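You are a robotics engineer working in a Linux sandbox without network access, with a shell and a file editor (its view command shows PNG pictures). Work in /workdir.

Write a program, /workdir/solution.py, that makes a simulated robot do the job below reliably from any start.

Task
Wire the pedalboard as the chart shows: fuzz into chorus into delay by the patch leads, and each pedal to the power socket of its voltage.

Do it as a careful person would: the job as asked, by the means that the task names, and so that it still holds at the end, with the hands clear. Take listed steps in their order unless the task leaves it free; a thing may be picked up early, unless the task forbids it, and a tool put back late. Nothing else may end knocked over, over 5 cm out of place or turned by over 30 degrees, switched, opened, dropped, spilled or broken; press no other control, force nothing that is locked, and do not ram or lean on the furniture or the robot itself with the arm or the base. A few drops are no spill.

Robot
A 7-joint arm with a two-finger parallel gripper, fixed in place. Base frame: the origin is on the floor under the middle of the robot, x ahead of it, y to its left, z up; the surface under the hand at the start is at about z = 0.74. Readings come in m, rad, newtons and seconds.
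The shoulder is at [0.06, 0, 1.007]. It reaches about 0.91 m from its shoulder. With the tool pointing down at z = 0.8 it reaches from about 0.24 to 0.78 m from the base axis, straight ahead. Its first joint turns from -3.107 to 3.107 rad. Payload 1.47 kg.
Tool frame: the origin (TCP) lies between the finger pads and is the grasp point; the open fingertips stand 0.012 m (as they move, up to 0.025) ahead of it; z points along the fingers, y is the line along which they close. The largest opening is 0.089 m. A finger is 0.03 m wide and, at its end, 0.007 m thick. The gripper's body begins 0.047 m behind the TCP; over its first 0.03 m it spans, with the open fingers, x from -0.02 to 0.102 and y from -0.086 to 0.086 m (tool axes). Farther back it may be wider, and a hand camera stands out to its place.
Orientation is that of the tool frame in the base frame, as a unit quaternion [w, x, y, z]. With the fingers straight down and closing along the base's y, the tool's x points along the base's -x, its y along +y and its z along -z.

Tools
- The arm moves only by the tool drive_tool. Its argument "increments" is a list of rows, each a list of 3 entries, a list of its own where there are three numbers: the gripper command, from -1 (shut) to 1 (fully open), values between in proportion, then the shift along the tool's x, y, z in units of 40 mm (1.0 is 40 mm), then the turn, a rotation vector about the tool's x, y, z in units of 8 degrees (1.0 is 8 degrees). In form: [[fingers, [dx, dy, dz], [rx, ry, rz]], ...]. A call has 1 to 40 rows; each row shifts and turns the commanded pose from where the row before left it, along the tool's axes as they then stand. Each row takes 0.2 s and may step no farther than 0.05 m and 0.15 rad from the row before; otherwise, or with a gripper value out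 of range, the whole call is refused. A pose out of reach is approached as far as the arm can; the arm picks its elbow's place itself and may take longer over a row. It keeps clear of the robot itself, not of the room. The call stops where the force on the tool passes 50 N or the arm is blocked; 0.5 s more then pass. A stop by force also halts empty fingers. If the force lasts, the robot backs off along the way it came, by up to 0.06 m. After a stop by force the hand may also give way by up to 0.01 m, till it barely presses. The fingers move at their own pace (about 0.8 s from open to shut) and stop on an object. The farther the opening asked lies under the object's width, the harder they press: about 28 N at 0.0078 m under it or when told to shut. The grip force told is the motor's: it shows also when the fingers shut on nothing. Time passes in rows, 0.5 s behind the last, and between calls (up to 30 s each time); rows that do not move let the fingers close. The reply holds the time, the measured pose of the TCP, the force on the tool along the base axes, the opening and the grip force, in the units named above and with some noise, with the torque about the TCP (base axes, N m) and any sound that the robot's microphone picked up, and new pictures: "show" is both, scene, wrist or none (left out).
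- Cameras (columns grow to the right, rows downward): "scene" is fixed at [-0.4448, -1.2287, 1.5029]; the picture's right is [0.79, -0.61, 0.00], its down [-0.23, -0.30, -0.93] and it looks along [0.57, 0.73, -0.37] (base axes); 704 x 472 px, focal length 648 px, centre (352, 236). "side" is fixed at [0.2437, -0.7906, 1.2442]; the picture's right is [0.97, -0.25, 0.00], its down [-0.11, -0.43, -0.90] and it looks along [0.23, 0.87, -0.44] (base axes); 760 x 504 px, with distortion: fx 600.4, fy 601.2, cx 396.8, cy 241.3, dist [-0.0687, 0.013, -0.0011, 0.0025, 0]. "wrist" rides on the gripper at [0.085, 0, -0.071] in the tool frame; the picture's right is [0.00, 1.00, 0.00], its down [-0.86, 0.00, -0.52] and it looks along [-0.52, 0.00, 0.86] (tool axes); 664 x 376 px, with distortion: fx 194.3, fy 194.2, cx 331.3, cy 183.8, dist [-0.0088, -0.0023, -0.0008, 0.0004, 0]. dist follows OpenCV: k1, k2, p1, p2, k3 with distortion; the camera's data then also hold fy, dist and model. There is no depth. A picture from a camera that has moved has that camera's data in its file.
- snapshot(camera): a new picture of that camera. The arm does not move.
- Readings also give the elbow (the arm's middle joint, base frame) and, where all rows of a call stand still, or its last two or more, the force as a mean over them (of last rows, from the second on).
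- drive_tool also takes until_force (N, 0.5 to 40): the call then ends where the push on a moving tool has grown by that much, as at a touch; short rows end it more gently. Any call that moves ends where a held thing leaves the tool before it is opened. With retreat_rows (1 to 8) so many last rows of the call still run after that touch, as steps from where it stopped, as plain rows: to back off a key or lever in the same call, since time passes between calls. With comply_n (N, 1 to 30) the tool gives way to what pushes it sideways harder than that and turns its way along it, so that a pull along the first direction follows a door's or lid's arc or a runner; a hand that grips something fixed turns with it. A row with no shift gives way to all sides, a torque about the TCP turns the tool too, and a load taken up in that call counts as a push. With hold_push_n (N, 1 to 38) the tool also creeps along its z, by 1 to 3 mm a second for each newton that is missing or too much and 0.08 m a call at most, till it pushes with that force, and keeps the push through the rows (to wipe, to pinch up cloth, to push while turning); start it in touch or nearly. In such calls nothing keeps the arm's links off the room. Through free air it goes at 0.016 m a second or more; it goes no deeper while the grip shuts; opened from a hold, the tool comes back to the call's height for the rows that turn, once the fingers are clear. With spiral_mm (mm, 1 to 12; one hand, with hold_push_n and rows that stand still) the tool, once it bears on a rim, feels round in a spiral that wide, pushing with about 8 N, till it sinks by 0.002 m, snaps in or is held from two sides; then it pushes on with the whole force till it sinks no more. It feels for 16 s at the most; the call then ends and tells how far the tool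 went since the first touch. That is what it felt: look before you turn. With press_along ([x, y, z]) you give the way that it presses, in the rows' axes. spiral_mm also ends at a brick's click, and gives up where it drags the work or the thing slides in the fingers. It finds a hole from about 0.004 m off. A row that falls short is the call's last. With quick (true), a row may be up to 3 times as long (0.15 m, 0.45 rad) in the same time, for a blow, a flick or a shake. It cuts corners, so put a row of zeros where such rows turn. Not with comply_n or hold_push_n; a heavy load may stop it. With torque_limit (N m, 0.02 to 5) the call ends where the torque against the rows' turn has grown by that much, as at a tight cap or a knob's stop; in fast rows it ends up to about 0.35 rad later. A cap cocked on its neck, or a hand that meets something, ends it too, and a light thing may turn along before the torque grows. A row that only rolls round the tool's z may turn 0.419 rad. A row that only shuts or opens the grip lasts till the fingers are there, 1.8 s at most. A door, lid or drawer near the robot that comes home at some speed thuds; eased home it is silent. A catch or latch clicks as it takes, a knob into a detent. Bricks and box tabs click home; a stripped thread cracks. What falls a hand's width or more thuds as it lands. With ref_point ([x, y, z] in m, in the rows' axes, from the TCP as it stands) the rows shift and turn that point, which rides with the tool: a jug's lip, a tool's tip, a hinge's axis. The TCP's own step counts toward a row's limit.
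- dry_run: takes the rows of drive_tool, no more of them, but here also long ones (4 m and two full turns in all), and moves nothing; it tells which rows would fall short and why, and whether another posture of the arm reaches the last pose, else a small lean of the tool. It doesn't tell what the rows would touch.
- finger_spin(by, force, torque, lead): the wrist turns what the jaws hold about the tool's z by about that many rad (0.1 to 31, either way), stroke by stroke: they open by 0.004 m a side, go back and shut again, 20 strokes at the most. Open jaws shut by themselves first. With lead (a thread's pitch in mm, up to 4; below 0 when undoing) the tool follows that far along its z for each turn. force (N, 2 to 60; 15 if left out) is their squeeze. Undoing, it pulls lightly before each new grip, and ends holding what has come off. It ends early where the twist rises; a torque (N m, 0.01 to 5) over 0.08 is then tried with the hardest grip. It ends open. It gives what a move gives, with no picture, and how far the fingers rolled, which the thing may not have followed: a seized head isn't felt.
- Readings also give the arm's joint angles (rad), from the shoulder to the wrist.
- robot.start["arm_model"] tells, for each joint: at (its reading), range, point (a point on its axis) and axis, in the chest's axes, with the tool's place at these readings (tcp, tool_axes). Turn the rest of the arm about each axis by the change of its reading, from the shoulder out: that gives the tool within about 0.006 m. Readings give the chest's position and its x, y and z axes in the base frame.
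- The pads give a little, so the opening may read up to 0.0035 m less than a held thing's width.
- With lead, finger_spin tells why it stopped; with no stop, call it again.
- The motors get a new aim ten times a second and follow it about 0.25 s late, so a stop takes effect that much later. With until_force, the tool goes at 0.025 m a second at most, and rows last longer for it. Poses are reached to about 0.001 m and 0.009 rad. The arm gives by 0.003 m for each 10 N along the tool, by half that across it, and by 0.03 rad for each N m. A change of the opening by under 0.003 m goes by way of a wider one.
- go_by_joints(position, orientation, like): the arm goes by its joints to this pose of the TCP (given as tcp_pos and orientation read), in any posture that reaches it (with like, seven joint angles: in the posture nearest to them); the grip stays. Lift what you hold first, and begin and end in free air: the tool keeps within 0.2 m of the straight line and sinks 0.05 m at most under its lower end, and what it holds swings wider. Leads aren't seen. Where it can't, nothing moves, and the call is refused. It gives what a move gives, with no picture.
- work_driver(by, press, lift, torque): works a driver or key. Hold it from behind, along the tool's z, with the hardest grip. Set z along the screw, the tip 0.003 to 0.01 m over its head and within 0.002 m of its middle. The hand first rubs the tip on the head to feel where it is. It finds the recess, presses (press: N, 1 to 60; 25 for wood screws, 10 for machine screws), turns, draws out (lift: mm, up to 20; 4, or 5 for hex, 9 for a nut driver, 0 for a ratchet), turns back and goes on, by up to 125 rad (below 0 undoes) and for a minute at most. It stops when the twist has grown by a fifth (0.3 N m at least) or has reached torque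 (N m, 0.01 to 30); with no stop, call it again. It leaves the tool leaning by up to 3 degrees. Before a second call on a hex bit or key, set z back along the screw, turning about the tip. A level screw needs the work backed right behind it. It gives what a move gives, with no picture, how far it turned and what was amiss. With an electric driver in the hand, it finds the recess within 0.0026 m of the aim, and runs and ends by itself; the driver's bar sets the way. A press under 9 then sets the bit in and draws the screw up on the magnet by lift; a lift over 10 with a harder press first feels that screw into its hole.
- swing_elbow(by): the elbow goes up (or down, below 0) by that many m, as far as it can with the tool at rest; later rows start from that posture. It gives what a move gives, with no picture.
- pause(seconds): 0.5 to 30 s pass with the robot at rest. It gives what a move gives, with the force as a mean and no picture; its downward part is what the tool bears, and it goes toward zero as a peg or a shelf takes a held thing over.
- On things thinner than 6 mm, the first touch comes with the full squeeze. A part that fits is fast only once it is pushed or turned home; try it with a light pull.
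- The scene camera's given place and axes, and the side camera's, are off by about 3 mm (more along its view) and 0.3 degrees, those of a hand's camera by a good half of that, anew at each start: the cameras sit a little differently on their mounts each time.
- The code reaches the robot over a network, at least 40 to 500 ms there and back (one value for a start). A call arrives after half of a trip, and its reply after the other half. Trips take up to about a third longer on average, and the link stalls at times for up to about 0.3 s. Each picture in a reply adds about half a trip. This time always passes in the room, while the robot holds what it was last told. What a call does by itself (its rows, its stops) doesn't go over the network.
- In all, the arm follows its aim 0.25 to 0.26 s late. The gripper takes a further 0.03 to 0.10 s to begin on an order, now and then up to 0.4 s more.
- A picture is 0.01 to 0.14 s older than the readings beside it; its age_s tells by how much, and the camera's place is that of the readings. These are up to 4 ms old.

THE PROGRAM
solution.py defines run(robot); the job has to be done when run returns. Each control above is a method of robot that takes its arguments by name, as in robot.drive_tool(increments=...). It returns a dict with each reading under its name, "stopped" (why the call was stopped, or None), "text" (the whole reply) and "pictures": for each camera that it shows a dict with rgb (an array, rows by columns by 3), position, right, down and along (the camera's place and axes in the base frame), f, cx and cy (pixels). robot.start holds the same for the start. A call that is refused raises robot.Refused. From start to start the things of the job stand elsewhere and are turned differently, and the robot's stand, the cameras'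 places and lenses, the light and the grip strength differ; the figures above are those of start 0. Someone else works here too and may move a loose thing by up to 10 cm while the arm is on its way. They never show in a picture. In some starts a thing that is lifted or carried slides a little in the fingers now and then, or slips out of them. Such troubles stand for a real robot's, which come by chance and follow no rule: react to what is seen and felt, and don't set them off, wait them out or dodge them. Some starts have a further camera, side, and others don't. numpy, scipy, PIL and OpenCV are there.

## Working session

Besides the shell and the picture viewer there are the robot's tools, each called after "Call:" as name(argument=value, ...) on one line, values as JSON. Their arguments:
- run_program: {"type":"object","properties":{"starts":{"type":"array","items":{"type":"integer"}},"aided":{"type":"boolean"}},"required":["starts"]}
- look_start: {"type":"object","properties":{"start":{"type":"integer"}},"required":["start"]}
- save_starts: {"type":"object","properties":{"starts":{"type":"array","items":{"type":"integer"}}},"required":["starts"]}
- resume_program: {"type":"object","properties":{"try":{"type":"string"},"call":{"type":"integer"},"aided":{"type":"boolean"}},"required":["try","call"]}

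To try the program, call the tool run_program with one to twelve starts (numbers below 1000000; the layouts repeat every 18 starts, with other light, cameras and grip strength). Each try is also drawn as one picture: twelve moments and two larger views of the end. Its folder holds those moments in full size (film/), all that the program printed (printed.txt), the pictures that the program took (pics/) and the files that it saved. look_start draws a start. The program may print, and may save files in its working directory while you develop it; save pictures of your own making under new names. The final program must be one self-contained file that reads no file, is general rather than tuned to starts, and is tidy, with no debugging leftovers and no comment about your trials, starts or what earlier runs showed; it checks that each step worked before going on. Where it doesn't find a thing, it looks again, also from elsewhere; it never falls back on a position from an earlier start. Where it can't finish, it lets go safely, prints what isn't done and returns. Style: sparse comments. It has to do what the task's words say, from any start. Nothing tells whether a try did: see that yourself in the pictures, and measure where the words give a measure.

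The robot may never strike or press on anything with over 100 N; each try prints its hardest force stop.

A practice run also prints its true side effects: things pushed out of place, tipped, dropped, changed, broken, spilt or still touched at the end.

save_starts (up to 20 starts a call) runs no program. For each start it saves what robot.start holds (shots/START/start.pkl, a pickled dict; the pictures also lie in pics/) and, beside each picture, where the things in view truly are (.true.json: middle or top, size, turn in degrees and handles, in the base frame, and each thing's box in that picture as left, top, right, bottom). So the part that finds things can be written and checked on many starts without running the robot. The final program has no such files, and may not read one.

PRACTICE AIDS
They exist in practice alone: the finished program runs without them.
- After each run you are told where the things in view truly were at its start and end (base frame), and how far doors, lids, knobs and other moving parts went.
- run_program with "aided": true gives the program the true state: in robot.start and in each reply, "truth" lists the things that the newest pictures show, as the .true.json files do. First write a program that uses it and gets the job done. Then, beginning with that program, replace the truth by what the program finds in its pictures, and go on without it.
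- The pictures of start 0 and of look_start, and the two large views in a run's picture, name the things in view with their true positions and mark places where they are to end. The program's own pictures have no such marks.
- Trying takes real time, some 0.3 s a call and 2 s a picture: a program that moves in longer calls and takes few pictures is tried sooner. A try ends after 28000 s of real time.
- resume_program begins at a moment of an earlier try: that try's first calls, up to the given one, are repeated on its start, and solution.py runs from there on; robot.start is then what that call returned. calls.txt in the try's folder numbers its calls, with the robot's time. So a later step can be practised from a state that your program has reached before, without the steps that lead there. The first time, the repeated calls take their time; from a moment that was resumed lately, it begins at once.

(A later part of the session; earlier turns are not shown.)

```bash
cd /workdir && ls && wc -l src/*.py && cat build.sh && cat src/a_base.py
```

```text
__pycache__
an1.py
ba0.py
build.sh
cam0.py
core.py
dev1.py
dev2.py
dev3.py
dev4.py
dev5.py
dev6.py
ds.py
ed.py
lib0.py
mont.py
n.sh
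pics
runs
shots
solution.py
src
src_v1
src_v2
start0
t1.py
t10.py
t11.py
t12.py
t13.py
t14.py
t15.py
t16.py
t17.py
t18.py
t19.py
t2.py
t20.py
t20x.py
t21.py
t22.py
t23.py
t24.py
t25.py
t3.py
t4.py
t5.py
t6.py
t7.py
t8.py
t9.py
t_kin.py
t_spot.py
tmp
truthtab.py
  165 src/a_base.py
  107 src/b_board.py
  315 src/c_leads.py
  165 src/d_hand.py
  440 src/e_job.py
 1192 total
#!/bin/bash
# dev build: parts + debugging hooks
cd /workdir; ( cat src/a_base.py; echo "DEBUG = {}"; echo; echo; cat src/[b-y]_*.py ) > core.py
"""Wires the pedalboard: two patch leads and three power leads, guided by the hand camera."""
from typing import NamedTuple

import cv2
import numpy as np
from scipy import ndimage
from scipy.optimize import least_squares
from scipy.spatial.transform import Rotation
from scipy.special import expit

UP = np.array([0.0, 0.0, 1.0])
BENCH = 0.74

# Board axes: x into the sockets, y to the left, origin on the bench under the middle of the socket row.
SOCKETS = {
    'fuzz IN': 0.2375, 'fuzz 9V': 0.2025, 'fuzz OUT': 0.1675,
    'power 9V': 0.1055, 'power 18V': 0.0655, 'power 12V': 0.0255,
    'chorus IN': -0.0375, 'chorus 12V': -0.0725, 'chorus OUT': -0.1075,
    'delay IN': -0.1675, 'delay 18V': -0.2025, 'delay OUT': -0.2375,
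}
SOCKET_HEIGHT = 0.038
PEDAL_HEIGHT = 0.066
PEDAL_DEPTH = 0.118
LEDGE = 0.013
HALF_WIDTH = 0.275
PEDAL_HUES = {0.2025: 13, -0.0725: 197, -0.2025: 122}

FINGER_REACH = 0.025
FULL_OPENING = 0.089
PLAY = 0.0045
GRIP_BEHIND = 0.02
TETHER = 0.31
SPRING_BACK = 0.025
WELL_IN = 0.014
OFF_IMAGE = -999.0
SHOULDER = np.array([0.06, 0.0])
MAST = np.array([-0.13, 0.165])


class Lead(NamedTuple):
    colour: str
    sockets: tuple
    radius: float
    body: float
    pin: float
    cable: float


PATCH = dict(radius=0.007, body=0.032, pin=0.030, cable=0.0025)
POWER = dict(radius=0.006, body=0.0265, pin=0.0095, cable=0.00175)
RELIEF = 0.010
CHART = [
    Lead('yellow', ('fuzz OUT', 'chorus IN'), **PATCH),
    Lead('red', ('chorus OUT', 'delay IN'), **PATCH),
    Lead('white', ('chorus 12V', 'power 12V'), **POWER),
    Lead('black', ('fuzz 9V', 'power 9V'), **POWER),
    Lead('blue', ('delay 18V', 'power 18V'), **POWER),
]


class Setback(Exception):
    """A step did not work out."""


class Trapped(Exception):
    """The hand cannot move on without doing harm."""


def unit(heading):
    return np.array([np.cos(heading), np.sin(heading), 0.0])


def bearing(point):
    return np.arctan2(point[1], point[0] - SHOULDER[0])


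def within_reach(point):
    distance = np.clip(np.linalg.norm(point[:2] - SHOULDER), 0.27, 0.68)
    return np.r_[SHOULDER + distance * unit(bearing(point))[:2], point[2]]


def wrap(angle):
    return (angle + np.pi) % (2 * np.pi) - np.pi


def ramp(x, low, high):
    return np.clip((x - low) / (high - low), 0, 1)


def blur(image, sigma):
    return cv2.GaussianBlur(image, (0, 0), sigma)


def grow(image, reach):
    return cv2.dilate(image, np.ones((2 * reach + 1,) * 2, np.uint8))


def spin(rotvec):
    return cv2.Rodrigues(np.asarray(rotvec, float))[0]


def rotvec(matrix):
    return Rotation.from_matrix(matrix).as_rotvec()


def attitude(heading, pitch=0.0):
    """Tool axes: fingers down, the camera facing along heading, the fingertips swung ahead by pitch."""
    return spin(heading * UP) @ spin([0, -pitch, 0]) @ np.diag([-1.0, 1.0, -1.0])


class View:
    """One picture with its camera; mount is a correction (shift, turn) in the camera's axes."""

    def __init__(self, picture, mount=np.zeros(6)):
        self.picture = picture
        self.rgb = np.ascontiguousarray(picture['rgb'][..., :3])
        u, _, vt = np.linalg.svd(np.array([picture['right'], picture['down'], picture['along']], float))
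        self.axes = spin(mount[3:]) @ u @ vt
        self.origin = np.array(picture['position'], float) - mount[:3] @ self.axes
        self.focal = np.array([picture['f'], picture.get('fy', picture['f'])], float)
        self.centre = np.array([picture['cx'], picture['cy']], float)
        self.dist = np.array(picture.get('dist', np.zeros(5)), float)

    def project(self, points):
        q = (np.asarray(points) - self.origin) @ self.axes.T
        depth = np.maximum(q[..., 2], 1e-6)
        x, y = np.clip(q[..., 0] / depth, -2.2, 2.2), np.clip(q[..., 1] / depth, -2.2, 2.2)
        k1, k2, p1, p2, k3 = self.dist
        r2 = x * x + y * y
        gain = 1 + r2 * (k1 + r2 * (k2 + r2 * k3))
        u = x * gain + 2 * p1 * x * y + p2 * (r2 + 2 * x * x)
        v = y * gain + p1 * (r2 + 2 * y * y) + 2 * p2 * x * y
        return np.where(q[..., 2:] > 0.01, np.stack([u, v], -1) * self.focal + self.centre, OFF_IMAGE)

    def sample(self, image, points, blank=0.0, order=cv2.INTER_LINEAR):
        uv = self.project(points).astype(np.float32)
        flat = uv.reshape(-1, uv.shape[-2], 2)
        out = cv2.remap(image, flat, None, order, borderMode=cv2.BORDER_CONSTANT, borderValue=[blank] * 4)
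        return out.reshape(uv.shape[:-1] + image.shape[2:])


class Board:
    def __init__(self, x, y, heading, bench=BENCH):
        self.origin = np.array([x, y, bench])
        self.heading = heading
        self.axes = spin(heading * UP)

    def point(self, local):
        return np.asarray(local, float) @ self.axes.T + self.origin

    def local(self, point):
        return (np.asarray(point) - self.origin) @ self.axes

    def socket(self, name):
        return self.point([0, SOCKETS[name], SOCKET_HEIGHT])

    def moved(self, ahead, left, turn, up=0.0):
        x, y, z = self.point([ahead, left, up])
        return Board(x, y, self.heading + turn, z)


def grid(*axes):
    return np.stack(np.meshgrid(*axes, indexing='ij'), -1)
```

```bash
cd /workdir && cat src/b_board.py
```

```text
def spot_board(views):
    """Rough pose of the board from the three coloured pedals, or None."""
    cell = 0.005
    ticks = np.arange(-1.1, 1.1, cell)
    plane = grid(ticks, ticks, [BENCH + PEDAL_HEIGHT - 0.005])[:, :, 0]
    cover = {side: 0 for side in PEDAL_HUES}
    for view in views:
        hue, sat, val = cv2.split(cv2.cvtColor(view.rgb.astype(np.float32) / 255, cv2.COLOR_RGB2HSV))
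        for side, own in PEDAL_HUES.items():
            off = np.abs((hue - own + 180) % 360 - 180)
            warm = own < 60
            mask = (off < (9 if warm else 22)) & (sat > (0.7 if warm else 0.42)) & (val > 0.08)
            flat = view.sample(mask.astype(np.float32), plane)
            patch = blur(flat, 0.03 / cell) - 0.5 * blur(flat, 0.09 / cell)
            cover[side] = cover[side] + np.maximum(patch, 0) / len(views)
    best = (0.0, None)
    for heading in np.radians(np.arange(-180, 180, 2)):
        score = 1.0
        for side, image in cover.items():
            dx, dy, _ = (unit(heading) * PEDAL_DEPTH / 4 + unit(heading + np.pi / 2) * side) / cell
            score = score * cv2.warpAffine(image, np.float32([[1, 0, -dy], [0, 1, -dx]]), image.shape)
        score *= plane[..., :2] @ unit(heading)[:2] > 0.3
        i, j = np.unravel_index(score.argmax(), score.shape)
        if score[i, j] > best[0]:
            best = (score[i, j], Board(ticks[i], ticks[j], heading))
    return best[1] if best[0] ** (1 / 3) > 0.15 else None


class RingMap:
    """How ring-like the plane of the socket faces looks around each point, in one view."""
    CELL = 0.0005
    RADIUS = 0.0068

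    def __init__(self, view, board, span):
        self.view, self.board = view, board
        self.ys = np.arange(-0.245 - span - self.RADIUS, 0.245 + span + self.RADIUS, self.CELL)
        self.zs = SOCKET_HEIGHT + np.arange(-span - self.RADIUS, span + self.RADIUS, self.CELL)
        points = board.point(grid([0.0], self.ys, self.zs)[0])
        image = np.log(np.maximum(view.sample(view.rgb.astype(np.float32), points, order=cv2.INTER_CUBIC), 0) + 8)
        reach = int(self.RADIUS / self.CELL)
        radius = np.hypot(*np.mgrid[-reach:reach + 1, -reach:reach + 1])
        disc = (radius <= reach).astype(np.float32)
        level = cv2.filter2D(image, -1, disc) ** 2 / disc.sum()
        total = cv2.filter2D(image * image, -1, disc) - level
        radial = -level
        for inner in np.arange(0, reach, 1.5):
            ring = disc * ((radius >= inner) & (radius < inner + 1.5))
            radial += cv2.filter2D(image, -1, ring) ** 2 / ring.sum()
        inside = cv2.erode(view.sample(np.ones(view.rgb.shape[:2], np.float32), points), disc.astype(np.uint8))
        self.score = radial.sum(-1) / (total.sum(-1) + 0.004 * disc.sum()) * (inside > 0.99)

    def index(self, points):
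        eye, local = self.board.local(self.view.origin), self.board.local(points)
        hit = eye + (local - eye) * (eye[0] / (eye[0] - local[..., :1]))
        return np.stack([hit[..., 1] - self.ys[0], hit[..., 2] - self.zs[0]]) / self.CELL

    def peak(self, point, reach):
        """Pixel of the ring's centre near a point, or None."""
        i, j = np.round(self.index(point)).astype(int)
        n = int(reach / self.CELL) + 1
        if min(i, j) < n or i + n >= len(self.ys) or j + n >= len(self.zs):
            return None
        window = self.score[i - n:i + n + 1, j - n:j + n + 1]
        a, b = np.unravel_index(window.argmax(), window.shape)
        if window[a, b] < 0.55 or min(a, b) == 0 or max(a, b) == 2 * n:
            return None
        fine = [0.5 * (lo - hi) / min(lo - 2 * mid + hi, -1e-6)
                for lo, mid, hi in (window[a - 1:a + 2, b], window[a, b - 1:b + 2])]
        local = [0, self.ys[i - n + a] + fine[0] * self.CELL, self.zs[j - n + b] + fine[1] * self.CELL]
        return self.view.project(self.board.point(local))


def match_sockets(views, board, names, span=0.03):
    """Slides and turns the socket row to where the views show the rings of these sockets."""
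    maps = [RingMap(view, board, span + 0.02) for view in views]
    shifts = np.arange(-span, span, 0.0015)
    poses = grid(shifts, shifts, np.radians(np.arange(-7, 7, 0.4))).reshape(-1, 3)
    along = np.array([SOCKETS[name] for name in names])
    local = np.stack([poses[:, :1] - along * np.sin(poses[:, 2:]), poses[:, 1:2] + along * np.cos(poses[:, 2:]),
                      np.full((len(poses), len(along)), SOCKET_HEIGHT)], -1)
    points = board.point(local)
    votes = sum(ndimage.map_coordinates(ndimage.maximum_filter(m.score, 5) ** 3, m.index(points), order=1) for m in maps)
    return board.moved(*poses[votes.sum(1).argmax()])


def sight_sockets(view, board, names, reach):
    rings = RingMap(view, board, reach + 0.002)
    found = {name: rings.peak(board.socket(name), reach) for name in names}
    return {name: pixel for name, pixel in found.items() if pixel is not None}


def fit_board(views, sightings, board, mount=None, slack=0.02):
    """Best board pose for the sighted sockets; with no mount given, the camera's mount is fitted too."""
    def unpack(x):
        return board.moved(*x[:3], x[3] * (mount is None)), (x[4:] if mount is None else mount)

    def misses(x):
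        trial, offset = unpack(x)
        return np.concatenate([View(view.picture, offset).project([trial.socket(name) for name in seen]) - list(seen.values())
                               for view, seen in zip(views, sightings) if seen])

    spread = np.array([slack, slack, slack * 2, 0.001] + [0.002] * 3 + [0.003] * 3)
    fit = least_squares(lambda x: np.r_[misses(x).ravel(), 0.15 * x / spread], np.zeros(10),
                        loss='cauchy', f_scale=0.4, x_scale=1e-3)
    return *unpack(fit.x), np.linalg.norm(misses(fit.x), axis=1)
```

```bash
cd /workdir && cat src/c_leads.py
```

```text
class Sight:
    """A picture of the hand camera, sorted into the colours of the leads as they compare with the mat."""

    def __init__(self, view, board, tcp, axes, opening):
        self.view = view
        half = opening / 2
        finger = [(0.016, half + 0.009, 0.027), (0.016, half + 0.018, -0.014), (0.02, half + 0.03, -0.028),
                  (0.02, 0.1, -0.045), (0.03, 0.1, -0.06)]
        outline = np.array(finger + [(x, -y, z) for x, y, z in finger[::-1]])
        self.clear = 1 - self.mask([view.project(tcp + outline @ axes.T)])
        strips = np.linspace(-HALF_WIDTH, HALF_WIDTH, 23)
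        blocks = [view.project(board.point(grid(xs, strips[i:i + 2], zs))).reshape(-1, 2) for i in range(22)
                  for xs, zs in (([0.0, 0.15, 0.4], [0.0, PEDAL_HEIGHT + 0.003]), ([-LEDGE, 0.0], [0.0, 0.017]))]
        blocks = [block[block[:, 0] != OFF_IMAGE].astype(np.float32) for block in blocks]
        self.open = self.clear * (1 - self.mask([cv2.convexHull(block) for block in blocks if len(block)]))

        logs = np.log(cv2.GaussianBlur(view.rgb.astype(np.float32), (0, 0), 0.6) + 6)
        tint = np.dstack([logs[..., 0] - logs[..., 1], logs[..., 2] - logs[..., 1], logs.mean(-1)])
        mat = board.point(grid(np.arange(-0.28, -0.02, 0.005), np.arange(-0.3, 0.27, 0.005), [0.0])[:, :, 0])
        level = np.median(view.sample(tint, mat)[view.sample(self.open, mat) > 0.99], 0)
        red, blue, light = cv2.split(tint - level)
        self.bare = ramp(np.hypot(red, blue), 0.13, 0.07) * self.open
        self.open *= blur(self.bare, 12) > 0.15 * blur(self.open, 12)
        light = light - 0.8 * blur(light * (self.bare + 1e-3), 6) / blur(self.bare + 1e-3, 6)
        grey = (ramp(red + blue, 0.06, 0.15) * ramp(red, -0.01, 0.04) * ramp(red, 0.42, 0.28)
                * ramp(blue, -0.03, 0.03) * ramp(blue, 0.26, 0.17))
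        self.colours = {
            'yellow': ramp(-blue, 0.35, 0.8) * ramp(red, 0.75, 0.55),
            'red': ramp(red, 0.35, 0.8) * ramp(-blue, 0.3, 0.15),
            'blue': ramp(blue, 0.2, 0.45) * ramp(red, 0.15, 0.0),
        }
        self.colours['white'] = grey * ramp(light, 0.2, 0.5) * (1 - self.others('white'))
        dark = grey * ramp(light, 0.45, 0.2) * (1 - self.others('black'))
        self.colours['black'] = ramp(blur(dark, 0.8), 0.1, 0.6)

    def mask(self, polygons):
        image = np.zeros(self.view.rgb.shape[:2], np.float32)
        for polygon in polygons:
            cv2.fillPoly(image, [np.round(polygon).astype(np.int32)], 1.0)
        return image

    def others(self, colour):
        return np.max([image if name == 'black' else grow(image, 1)
                       for name, image in self.colours.items() if name != colour], 0)

    def read(self, colour, points):
        """How much of that colour shows toward the points, and how far nothing else stands in the way."""
        own = self.colours[colour]
        both = self.view.sample(np.dstack([own, self.open * np.maximum(1 - self.others(colour), own)]), points)
        return both[..., 0], both[..., 1]


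class Plug:
    """Pose of a plug: the middle of its body's front face and the way its pin points."""

    def __init__(self, lead, nose, heading, rise=0.0):
        self.lead, self.nose, self.heading, self.rise = lead, np.array(nose, float), heading, rise
        self.axis = unit(heading) * np.cos(rise) + UP * np.sin(rise)
        self.middle = self.nose - self.axis * lead.body / 2

    def cover(self, eye, points):
        """How far the body, and the thinner parts of its colour, cover the rays from eye through the points."""
        ray, offset = points - eye, eye - self.nose
        along = ray @ self.axis
        across, aside = ray - along[..., None] * self.axis, offset - (offset @ self.axis) * self.axis
        speed = np.linalg.norm(across, axis=-1)
        nearest = -(across @ aside) / speed ** 2
        miss = np.linalg.norm(aside + nearest[..., None] * across, axis=-1)
        station = offset @ self.axis + nearest * along

        def tube(rear, front, radius):
            chord = np.abs(along) / speed * np.sqrt(np.maximum(radius ** 2 - miss ** 2, 1e-7))
            return expit(np.min([radius - miss, station + chord - rear, front - station + chord], 0) / 0.0005)

        lead = self.lead
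        taper = np.interp(station, [-lead.body - RELIEF, -lead.body], [1.2 * lead.cable, 0.6 * lead.radius])
        rest = tube(-0.1, -0.01, taper)
        if lead.colour == 'black':  # the metal pin looks much like this plug
            rest = np.maximum(rest, tube(-0.01, lead.pin, 0.0028))
        return tube(-lead.body, 0, lead.radius), rest

    def surroundings(self, sights):
        lead = self.lead
        spots = grid(np.arange(-lead.body - RELIEF - 0.012, 0.018, 0.001), np.linspace(-1, 1, 27) * (lead.radius + 0.005))
        for sight in sights:
            side = np.cross(self.axis, self.nose - sight.view.origin)
            points = self.nose + spots @ [self.axis, side / np.linalg.norm(side)]
            yield sight.view.origin, points, *sight.read(lead.colour, points)

    def likeness(self, sights):
        """Near 1 if the sights show a plug right here, near 0 if they don't."""
        shown, seen = np.zeros(3), np.zeros(3)
        for eye, points, own, known in self.surroundings(sights):
            body, rest = self.cover(eye, points)
            zones = np.array([body * (1 - rest), rest * (1 - body), 1 - np.maximum(body, rest)])
            shown += (zones * known * own).sum((1, 2))
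            seen += (zones * known).sum((1, 2))
        return float(shown / np.maximum(seen, [100, 40, 200]) @ [0.75, 0.25, -1.0])

    def fitted(self, sights, bench):
        """The pose nearby that best matches the outlines in the sights."""
        def pose(x):
            return Plug(self.lead, self.nose + x[:3], self.heading + x[3], self.rise + x[4])

        def misses(x):
            plug = pose(x)
            flat = [(plug.nose[2] - bench - self.lead.radius) / 0.0015, plug.rise / 0.05]
            return np.concatenate([flat] + [((np.maximum(*plug.cover(eye, points)) - own) * known).ravel()
                                            for eye, points, own, known in patches])

        patches = list(self.surroundings(sights))
        return pose(least_squares(misses, np.zeros(5), x_scale=[0.002] * 3 + [0.1] * 2, ftol=1e-3, max_nfev=15).x)


def seating(lead, name, board, sights):
    """How much of a plug of this lead the sights show at that socket, and how far it stands out."""
    def outlines(gap):
        plug = Plug(lead, board.socket(name) - gap * unit(board.heading), board.heading)
        return np.array([np.maximum(*plug.cover(*ray)) for ray in zip(eyes, points)])

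    apart = [abs(board.local(sight.view.origin)[1] - SOCKETS[name]) for sight in sights]
    near = [sight for sight, distance in zip(sights, apart) if distance <= max(0.12, min(apart))]
    eyes, points, own, known = map(np.array, zip(*Plug(lead, board.socket(name), board.heading).surroundings(near)))
    gap = min(np.arange(-0.004, 0.0125, 0.001), key=lambda gap: np.sum(known * (outlines(gap) - own) ** 2))
    seen = known * outlines(0)
    DEBUG.setdefault('gaps', {})[name] = gap, np.sum(seen * own) / max(seen.sum(), 30)
    return np.sum(seen * own) / max(seen.sum(), 30), gap


class Plan:
    """What a few sights show of the mat before the board, as rasters in the board's axes."""
    CELL = 0.0015
    XS = np.arange(-0.30, 0.03, CELL)
    YS = np.arange(-0.42, 0.38, CELL)

    def __init__(self, board, sights):
        self.board, self.sights = board, sights
        bare = np.max([sight.view.sample(sight.bare, self.layer(0.0)) for sight in sights], 0)
        self.off_mat = grow(1 - grow(bare, 8), 8) > 0.5
        self.inland = (grow(self.off_mat.astype(np.uint8), 5) == 0) | (self.XS > -0.06)[:, None]

    def layer(self, height):
        return self.board.point(grid(self.XS, self.YS, [height])[:, :, 0])

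    def at(self, raster, points):
        local = self.board.local(points)
        index = [(local[..., 0] - self.XS[0]) / self.CELL, (local[..., 1] - self.YS[0]) / self.CELL]
        return ndimage.map_coordinates(raster.astype(np.float32), index, order=1, mode='nearest')

    def evidence(self, lead, height):
        """From -1 where the lead is not at this height to 1 where it is; 0 where that can't be seen."""
        points = self.layer(height)
        readings = [sight.read(lead.colour, points) for sight in self.sights]
        return sum((2 * own - 1) * known for own, known in readings) / np.maximum(sum(k for _, k in readings), 1)

    def plugs(self, lead):
        """The plugs of a lead that lie on the mat, the plainest first."""
        evidence, bench = self.evidence(lead, lead.radius), self.board.origin[2]
        ticks = np.arange(-24, 25) * self.CELL
        headings = np.radians(np.arange(-180, 180, 10))
        scores = []
        for heading in headings:
            along, across, _ = np.moveaxis(grid(ticks, ticks, [0])[:, :, 0] @ spin(heading * UP), -1, 0)
            ahead, aside = along - lead.body / 2, np.abs(across)
            body = (ahead < 0) & (ahead > -lead.body) & (aside < lead.radius)
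            tail = (ahead < -lead.body) & (along > -0.034) & (aside < 0.004)
            halo = (ahead < 0.009) & (along > -0.034) & (aside < lead.radius + 0.006) & ~body & ~tail
            kernel = 0.42 * body / body.sum() + 0.08 * tail / tail.sum() - 0.5 * halo / halo.sum()
            scores.append(cv2.filter2D(evidence, -1, kernel, borderType=cv2.BORDER_CONSTANT))
        best = np.max(scores, 0) * self.inland
        found = []
        for i, j in sorted(np.argwhere((best == grow(best, 5)) & (best > 0.4)), key=lambda p: -best[tuple(p)])[:5]:
            middle = self.board.point([self.XS[i], self.YS[j], lead.radius])
            heading = self.board.heading + headings[np.argmax([score[i, j] for score in scores])]
            for way in (heading, heading + np.pi):
                plug = Plug(lead, middle + unit(way) * lead.body / 2, way).fitted(self.sights, bench)
                found.append((plug.likeness(self.sights), plug))
        plugs = []
        for likeness, plug in sorted(found, key=lambda pair: -pair[0]):
            plug.like = likeness
            if likeness > DEBUG.get('like', 0.5) and all(np.linalg.norm(p.middle - plug.middle) > 0.011 for p in plugs):
                plugs.append(plug.fitted(self.sights, bench)); plugs[-1].like = likeness
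        return plugs

    def trace(self, plug):
        """Points 4 mm apart along the cable behind a plug, as far as it lies on the mat."""
        evidence = blur(np.maximum(self.evidence(plug.lead, plug.lead.cable), self.evidence(plug.lead, 0.006)), 0.7)
        points, heading = [plug.nose - plug.axis * (plug.lead.body + RELIEF)], plug.heading + np.pi
        for step in range(42):
            kink, bend = grid(np.linspace(-0.25, 0.25, 11), np.linspace(-0.16, 0.16, 9)).reshape(-1, 2).T
            ways = heading + kink[:, None] + bend[:, None] * np.arange(7)
            arcs = points[-1] + 0.004 * np.cumsum(np.stack([np.cos(ways), np.sin(ways), 0 * ways], -1), 1)
            scores = self.at(evidence, arcs).mean(1) - 0.5 * np.abs(kink) - 0.7 * np.abs(bend)
            pick = scores.argmax()
            if scores[pick] < -0.15:
                break
            points.append(arcs[pick, 0])
            heading = ways[pick, 0]
        return np.array(points)

    def strands(self, lead):
        """Places and headings of straight bits of a lead's cable that lie on the mat."""
        evidence = self.evidence(lead, lead.cable)
        ticks = np.arange(-11, 12) * self.CELL
        headings = np.radians(np.arange(-80, 81, 10))
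        scores = []
        for heading in headings:
            along, aside, _ = np.abs(np.moveaxis(grid(ticks, ticks, [0])[:, :, 0] @ spin(heading * UP), -1, 0))
            core, flanks = (along < 0.014) & (aside < 0.0015), (along < 0.014) & (abs(aside - 0.006) < 0.002)
            scores.append(cv2.filter2D(evidence, -1, 0.5 * core / core.sum() - 0.5 * flanks / flanks.sum()))
        best = np.max(scores, 0) * self.inland
        return [(self.board.point([self.XS[i], self.YS[j], lead.cable]),
                 self.board.heading + headings[np.argmax([score[i, j] for score in scores])])
                for i, j in np.argwhere((best == grow(best, 3)) & (best > 0.5))]


class Grip(NamedTuple):
    """A place to take hold of a lead: on the body of a plug, or on the cable behind it."""
    plug: Plug
    spot: np.ndarray
    heading: float
    behind: float
    cost: float

    @property
    def on_body(self):
        return self.behind < self.plug.lead.body + RELIEF

    @property
    def radius(self):
        return self.plug.lead.radius if self.on_body else self.plug.lead.cable

    @property
    def span(self):
        """Half the width that the fingers have to straddle."""
        return self.radius + 0.016 * abs(np.sin(self.heading - self.plug.heading)) * self.on_body


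class Clutter:
    """What is in the fingers' way: the lead itself, other leads lying flat, and all that stands higher."""

    def __init__(self, plan, lead, filled):
        self.plan, self.board, self.lead = plan, plan.board, lead
        unseen, own = 128, 1 << CHART.index(lead)
        coded = []
        for sight in plan.sights:
            bits = sum((grow(blur(sight.colours[each.colour], 0.6), 1) > 0.6) << i for i, each in enumerate(CHART))
            coded.append(np.where(sight.open > 0, bits, unseen).astype(np.uint8))
        low = high = 0
        for height in np.arange(0.003, 0.05, 0.0035):
            points, once, twice, solid = plan.layer(height), 0, 0, True
            for sight, image in zip(plan.sights, coded):
                bits = sight.view.sample(image, points, unseen, cv2.INTER_NEAREST)
                once, twice, solid = once | bits, twice | once & bits, solid & (bits > 0)
            low, high = (low | twice * solid, high) if height < 0.016 else (low, high | twice * solid)
        xs, ys = np.moveaxis(grid(plan.XS, plan.YS), -1, 0)
        tall = (high & (unseen - 1 - own) > 0) | (xs > -LEDGE)
        for name, other in filled.items():
            tall |= (xs > -other.body - RELIEF - 0.012) & (np.abs(ys - SOCKETS[name]) < 0.010)
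        self.own = (low | high) & own > 0
        self.others = np.maximum(2.0 * (low & (unseen - 1 - own) > 0), 6.0 * grow((tall | plan.off_mat).astype(np.uint8), 2))

    def crowding(self, spots, heading, radius, margin=0):
        """How badly fingers around something of this radius would be hindered at each spot."""
        foot = grid(np.linspace(-0.015, 0.015, 11), np.linspace(-1, 1, 21) * (radius + PLAY + 0.008), [0.0]).reshape(-1, 3)
        points = np.asarray(spots)[..., None, :] + foot @ spin(heading * UP).T
        own = self.plan.at(self.own, points[..., np.abs(foot[:, 1]) > radius + 0.0045, :])
        turn = heading - self.board.heading
        overhang = self.board.local(spots)[..., 0] + 0.058 * abs(np.sin(turn)) + 0.015 * abs(np.cos(turn))
        return self.plan.at(grow(self.others, margin), points).mean(-1) + 3 * own.mean(-1) + 2 * ramp(overhang, -0.006, 0.004)

    def body_grip(self, plug, extra, skew=0.0):
        """A grip so much behind the best one; fingers that come down skewed turn the plug as they shut."""
        grip = Grip(plug, plug.nose - (GRIP_BEHIND + extra) * plug.axis, plug.heading + skew, GRIP_BEHIND + extra, 0.0)
        return grip._replace(cost=self.crowding(grip.spot, grip.heading, grip.span) + 15 * extra + 0.3 * abs(skew))

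    def cable_grips(self, plug):
        lead, cable = self.lead, self.plan.trace(plug)
        for i in range(3, len(cable) - 4):
            ahead, here, behind = cable[max(i - 4, 0)], cable[i], cable[i + 4]
            spot, heading = (ahead + 2 * here + behind) / 4, np.arctan2(*(ahead - behind)[1::-1])
            bend = np.linalg.norm(spot - here)
            yield Grip(plug, spot, heading, lead.body + RELIEF + 0.004 * i,
                       self.crowding(spot, heading, lead.cable) + 0.45 + 0.012 * i + 60 * max(bend - 0.001, 0))

    def blind_grips(self, place):
        """Grips on the cable, for drawing out a plug that is hidden near that place."""
        for spot, heading in self.plan.strands(self.lead):
            apart = max(np.linalg.norm((spot - place)[:2]), 0.06)
            yield Grip(Plug(self.lead, spot + apart * unit(heading), heading), spot, heading, apart,
                       self.crowding(spot, heading, self.lead.cable) + 5 * apart)

    def resting_place(self, grip, turns, anchor):
        """Where to take a grip, and by which of the turns, so that the plug comes to lie in the clear."""
        moves = grid(np.arange(-0.11, 0.041, 0.01), np.arange(-0.1, 0.101, 0.01), [0.0]).reshape(-1, 3) @ self.board.axes.T
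        spots, length = grip.spot + moves, np.linalg.norm(moves, axis=1)
        kept = moves if grip.on_body else moves * (1 - SPRING_BACK / np.maximum(length, SPRING_BACK))[:, None]
        options = []
        for turn in turns:
            heading = grip.plug.heading + turn
            holds = grip.spot + kept + spin(turn * UP) @ (grip.plug.nose - GRIP_BEHIND * grip.plug.axis - grip.spot)
            tips = holds + unit(heading) * (GRIP_BEHIND + self.lead.pin)
            cost = (self.crowding(holds, heading, self.lead.radius, 5) + self.crowding(holds, heading, self.lead.radius)
                    + 0.2 * self.plan.at(grow(self.others, 3), tips) + 1.5 * length
                    + 0.5 * abs(wrap(heading - bearing(grip.spot))) + 20 * np.maximum(-0.15 - self.board.local(holds)[:, 0], 0)
                    + 50 * np.maximum(np.abs(self.board.local(spots)[:, :2]) - HALF_WIDTH, 0).sum(1))
            if not grip.on_body:
                cost += 15 * np.maximum(moves @ unit(grip.heading) + 0.045, 0) + 0.25 * sum(
                    self.crowding(grip.spot + share * moves, grip.heading + share * turn, grip.radius)
                    for share in (0.2, 0.4, 0.6, 0.8, 1.0))
            if anchor is not None:
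                tether = max(TETHER - grip.behind, np.linalg.norm(grip.spot - anchor))
                cost += 40 * np.maximum(np.linalg.norm(spots - anchor, axis=1) - tether, 0)
            options.append((cost.min(), spots[cost.argmin()], turn))
        return min(options, key=lambda option: option[0])[1:]
```

```bash
cd /workdir && cat src/d_hand.py
```

```text
class Arm:
    """Kinematics, used to choose a posture in which the wrist has room to turn."""

    def __init__(self, start):
        model, chest = start['arm_model'], np.array(start['chest position'])
        self.zero, self.limits = np.array(model['at']), np.array(model['range'])
        self.points, self.axes = np.array(model['point']) + chest, np.array(model['axis'])
        self.tcp, self.tool = np.array(model['tcp']) + chest, np.array(model['tool_axes']).T

    def forward(self, joints):
        turn, shift, places = np.eye(3), np.zeros(3), []
        for point, axis, angle in zip(self.points, self.axes, joints - self.zero):
            places.append(turn @ point + shift)
            turn = turn @ spin(axis * angle)
            shift = places[-1] - turn @ point
        return turn @ self.tcp + shift, turn @ self.tool, places

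    def swivel(self, joints):
        """How far the elbow is swung to the left of straight up."""
        places = self.forward(joints)[2]
        reach, elbow = places[5] - places[1], places[3] - places[1]
        left = np.cross(UP, reach)
        return np.arctan2(elbow @ left, elbow @ np.cross(reach, left) / np.linalg.norm(reach))

    def solve(self, position, axes, swivel, side):
        """Joints for a pose, the last one unwound from its stop on that side; None if there are none."""
        def miss(joints):
            tcp, tool, _ = self.forward(joints)
            return np.r_[tcp - position, 0.2 * rotvec(axes.T @ tool), 0.1 * (self.swivel(joints) - swivel)]

        lean = np.clip(swivel / 0.6, -1, 1)
        twist = wrap(np.arctan2(-axes[1, 0], -axes[0, 0]) - bearing(position))
        seed = [bearing(position) + 0.8 * lean, 0.8, -1.1 * lean, 1.8, 0.6 * lean, 1.1, side * np.pi - 0.5 * lean - twist]
        fit = least_squares(miss, seed, method='lm', xtol=1e-4, max_nfev=300)
        elbow, shoulder = self.forward(fit.x)[2][3][:2], self.points[1][:2]
        upper_arm = shoulder + np.linspace(0, 1, 6)[:, None] * (elbow - shoulder)
        clear = np.linalg.norm(upper_arm - MAST, axis=1).min() > 0.145
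        free = np.all((fit.x > self.limits[:, 0] + 0.12) & (fit.x < self.limits[:, 1] - 0.12))
        return fit.x if fit.cost < 1e-6 and clear and free else None

    def postures(self, poses):
        """Every (swivel, side) that serves all the poses, the plainest first."""
        for swivel in np.radians([35, 50, 65, 80, 15, 1]):
            for side in (-1, 1):
                if all(self.solve(*pose, side * swivel, side) is not None for pose in poses):
                    yield side * swivel, side


class Hand:
    def __init__(self, robot):
        self.robot, self.reading = robot, robot.start
        self.arm = Arm(robot.start)
        self.command = float(np.clip(2 * robot.start['opening'] / FULL_OPENING - 1, -1, 1))
        self.mount = np.zeros(6)
        self.snapped = False

    @property
    def position(self):
        return np.array(self.reading['tcp_pos'], float)

    @property
    def axes(self):
        w, x, y, z = self.reading['orientation']
        return Rotation.from_quat([x, y, z, w]).as_matrix()

    @property
    def force(self):
        return np.array(self.reading.get('mean force', self.reading['wrist_force']), float)

    def rows(self, poses, pace):
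        rows, here, facing = [], self.position, self.axes
        for position, axes in poses:
            shift, turn = position - here, rotvec(facing.T @ axes)
            n = int(max(np.linalg.norm(shift) / pace, np.linalg.norm(turn) / min(0.13, max(5 * pace, 0.02)))) + 1
            for i in range(n):
                step = (facing @ spin(turn * i / n)).T @ shift / n
                rows.append([self.command, (step / 0.04).tolist(), (turn / n / np.radians(8)).tolist()])
            here, facing = position, axes
        return rows

    def drive(self, rows, **options):
        for first in range(0, len(rows), 40):
            self.reading = self.robot.drive_tool(increments=rows[first:first + 40], **options)
            self.snapped |= 'snap' in str(self.reading.get('heard'))
            if self.reading['stopped']:
                return False
        return True

    def rest(self, count):
        return [[self.command, [0, 0, 0], [0, 0, 0]]] * count

    def travel(self, *poses, pace=0.04, **options):
        """Straight lines through the poses; tells whether the hand got there unhindered."""
        return self.drive(self.rows(poses, pace), **options)

    def settle(self, position, axes, within):
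        for attempt in range(4):
            if np.linalg.norm(self.position - position) < within and np.linalg.norm(rotvec(self.axes.T @ axes)) < 0.007:
                break
            self.drive(self.rows([(position, axes)], 0.02) + self.rest(1))

    def set_opening(self, opening):
        self.command = 2 * opening / FULL_OPENING - 1

    def fingers(self, opening):
        self.set_opening(opening)
        self.drive(self.rest(1))

    def let_go(self, back=0.0):
        """Opens the fingers and rises till no loop of a lead can stay round them, giving way to any that pulls."""
        self.fingers(np.clip(self.reading['opening'] + 0.008, 0.012, FULL_OPENING))
        start, axes = self.position + back * self.axes[:, 0], self.axes
        for attempt in range(12):
            clear, top = (np.r_[start[:2], max(start[2], BENCH + height)] for height in (0.085, 0.235))
            if self.travel((start, axes), (clear, axes), (within_reach(top), axes), pace=0.005, until_force=4):
                return
            self.drive(self.rest(3))
            DEBUG.setdefault('caught', []).append((self.position, self.force))
            start = self.position + 0.015 * unit(np.arctan2(self.force[1], self.force[0]))
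            if start[2] > BENCH + 0.09:
                start -= 0.01 * UP
                self.travel((start, axes), pace=0.005, until_force=6)
                self.fingers(0.012 if attempt % 2 else 0.007)
        raise Trapped('the hand does not come free')

    def look(self, *poses):
        """A picture of the hand camera, after going through the poses."""
        rows = self.rows(poses, 0.04) + self.rest(2)
        self.drive(rows[:-40])
        if not self.drive(rows[-40:], show='wrist'):
            self.drive(self.rest(2), show='wrist')
        if np.linalg.norm(self.force) > 8:
            raise Setback('something is caught on the hand')
        return View(self.reading['pictures']['wrist'], self.mount)

    @property
    def side(self):
        return 1 if self.reading['joint angles'][6] > 0 else -1

    def prepare(self, poses, clearings):
        """Takes up a posture that serves all the poses; it is changed high up, at one of the clearings."""
        joints = np.array(self.reading['joint angles'])
        now = self.arm.swivel(joints)
        same = self.arm.solve(self.position, self.axes, now, self.side)
        if same is not None and np.abs(same - joints).max() < 0.3 and now * self.side > 0.35:
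            if all(self.arm.solve(*pose, now, self.side) is not None for pose in poses):
                return
        for swivel, side in self.arm.postures(poses):
            for position in clearings:
                axes = attitude(bearing(position) + 0.3 * side)
                like = self.arm.solve(position, axes, swivel, side)
                if like is None:
                    continue
                raised = np.r_[self.position[:2], max(self.position[2], position[2] - 0.1)]
                self.travel((raised, self.axes), (position, attitude(bearing(position) + 0.3 * self.side)))
                try:
                    self.reading = self.robot.go_by_joints(
                        position=position.tolist(), like=like.tolist(),
                        orientation=Rotation.from_matrix(axes).as_quat()[[3, 0, 1, 2]].tolist())
                    return
                except self.robot.Refused:
                    continue
        raise Setback('no posture of the arm serves')
```

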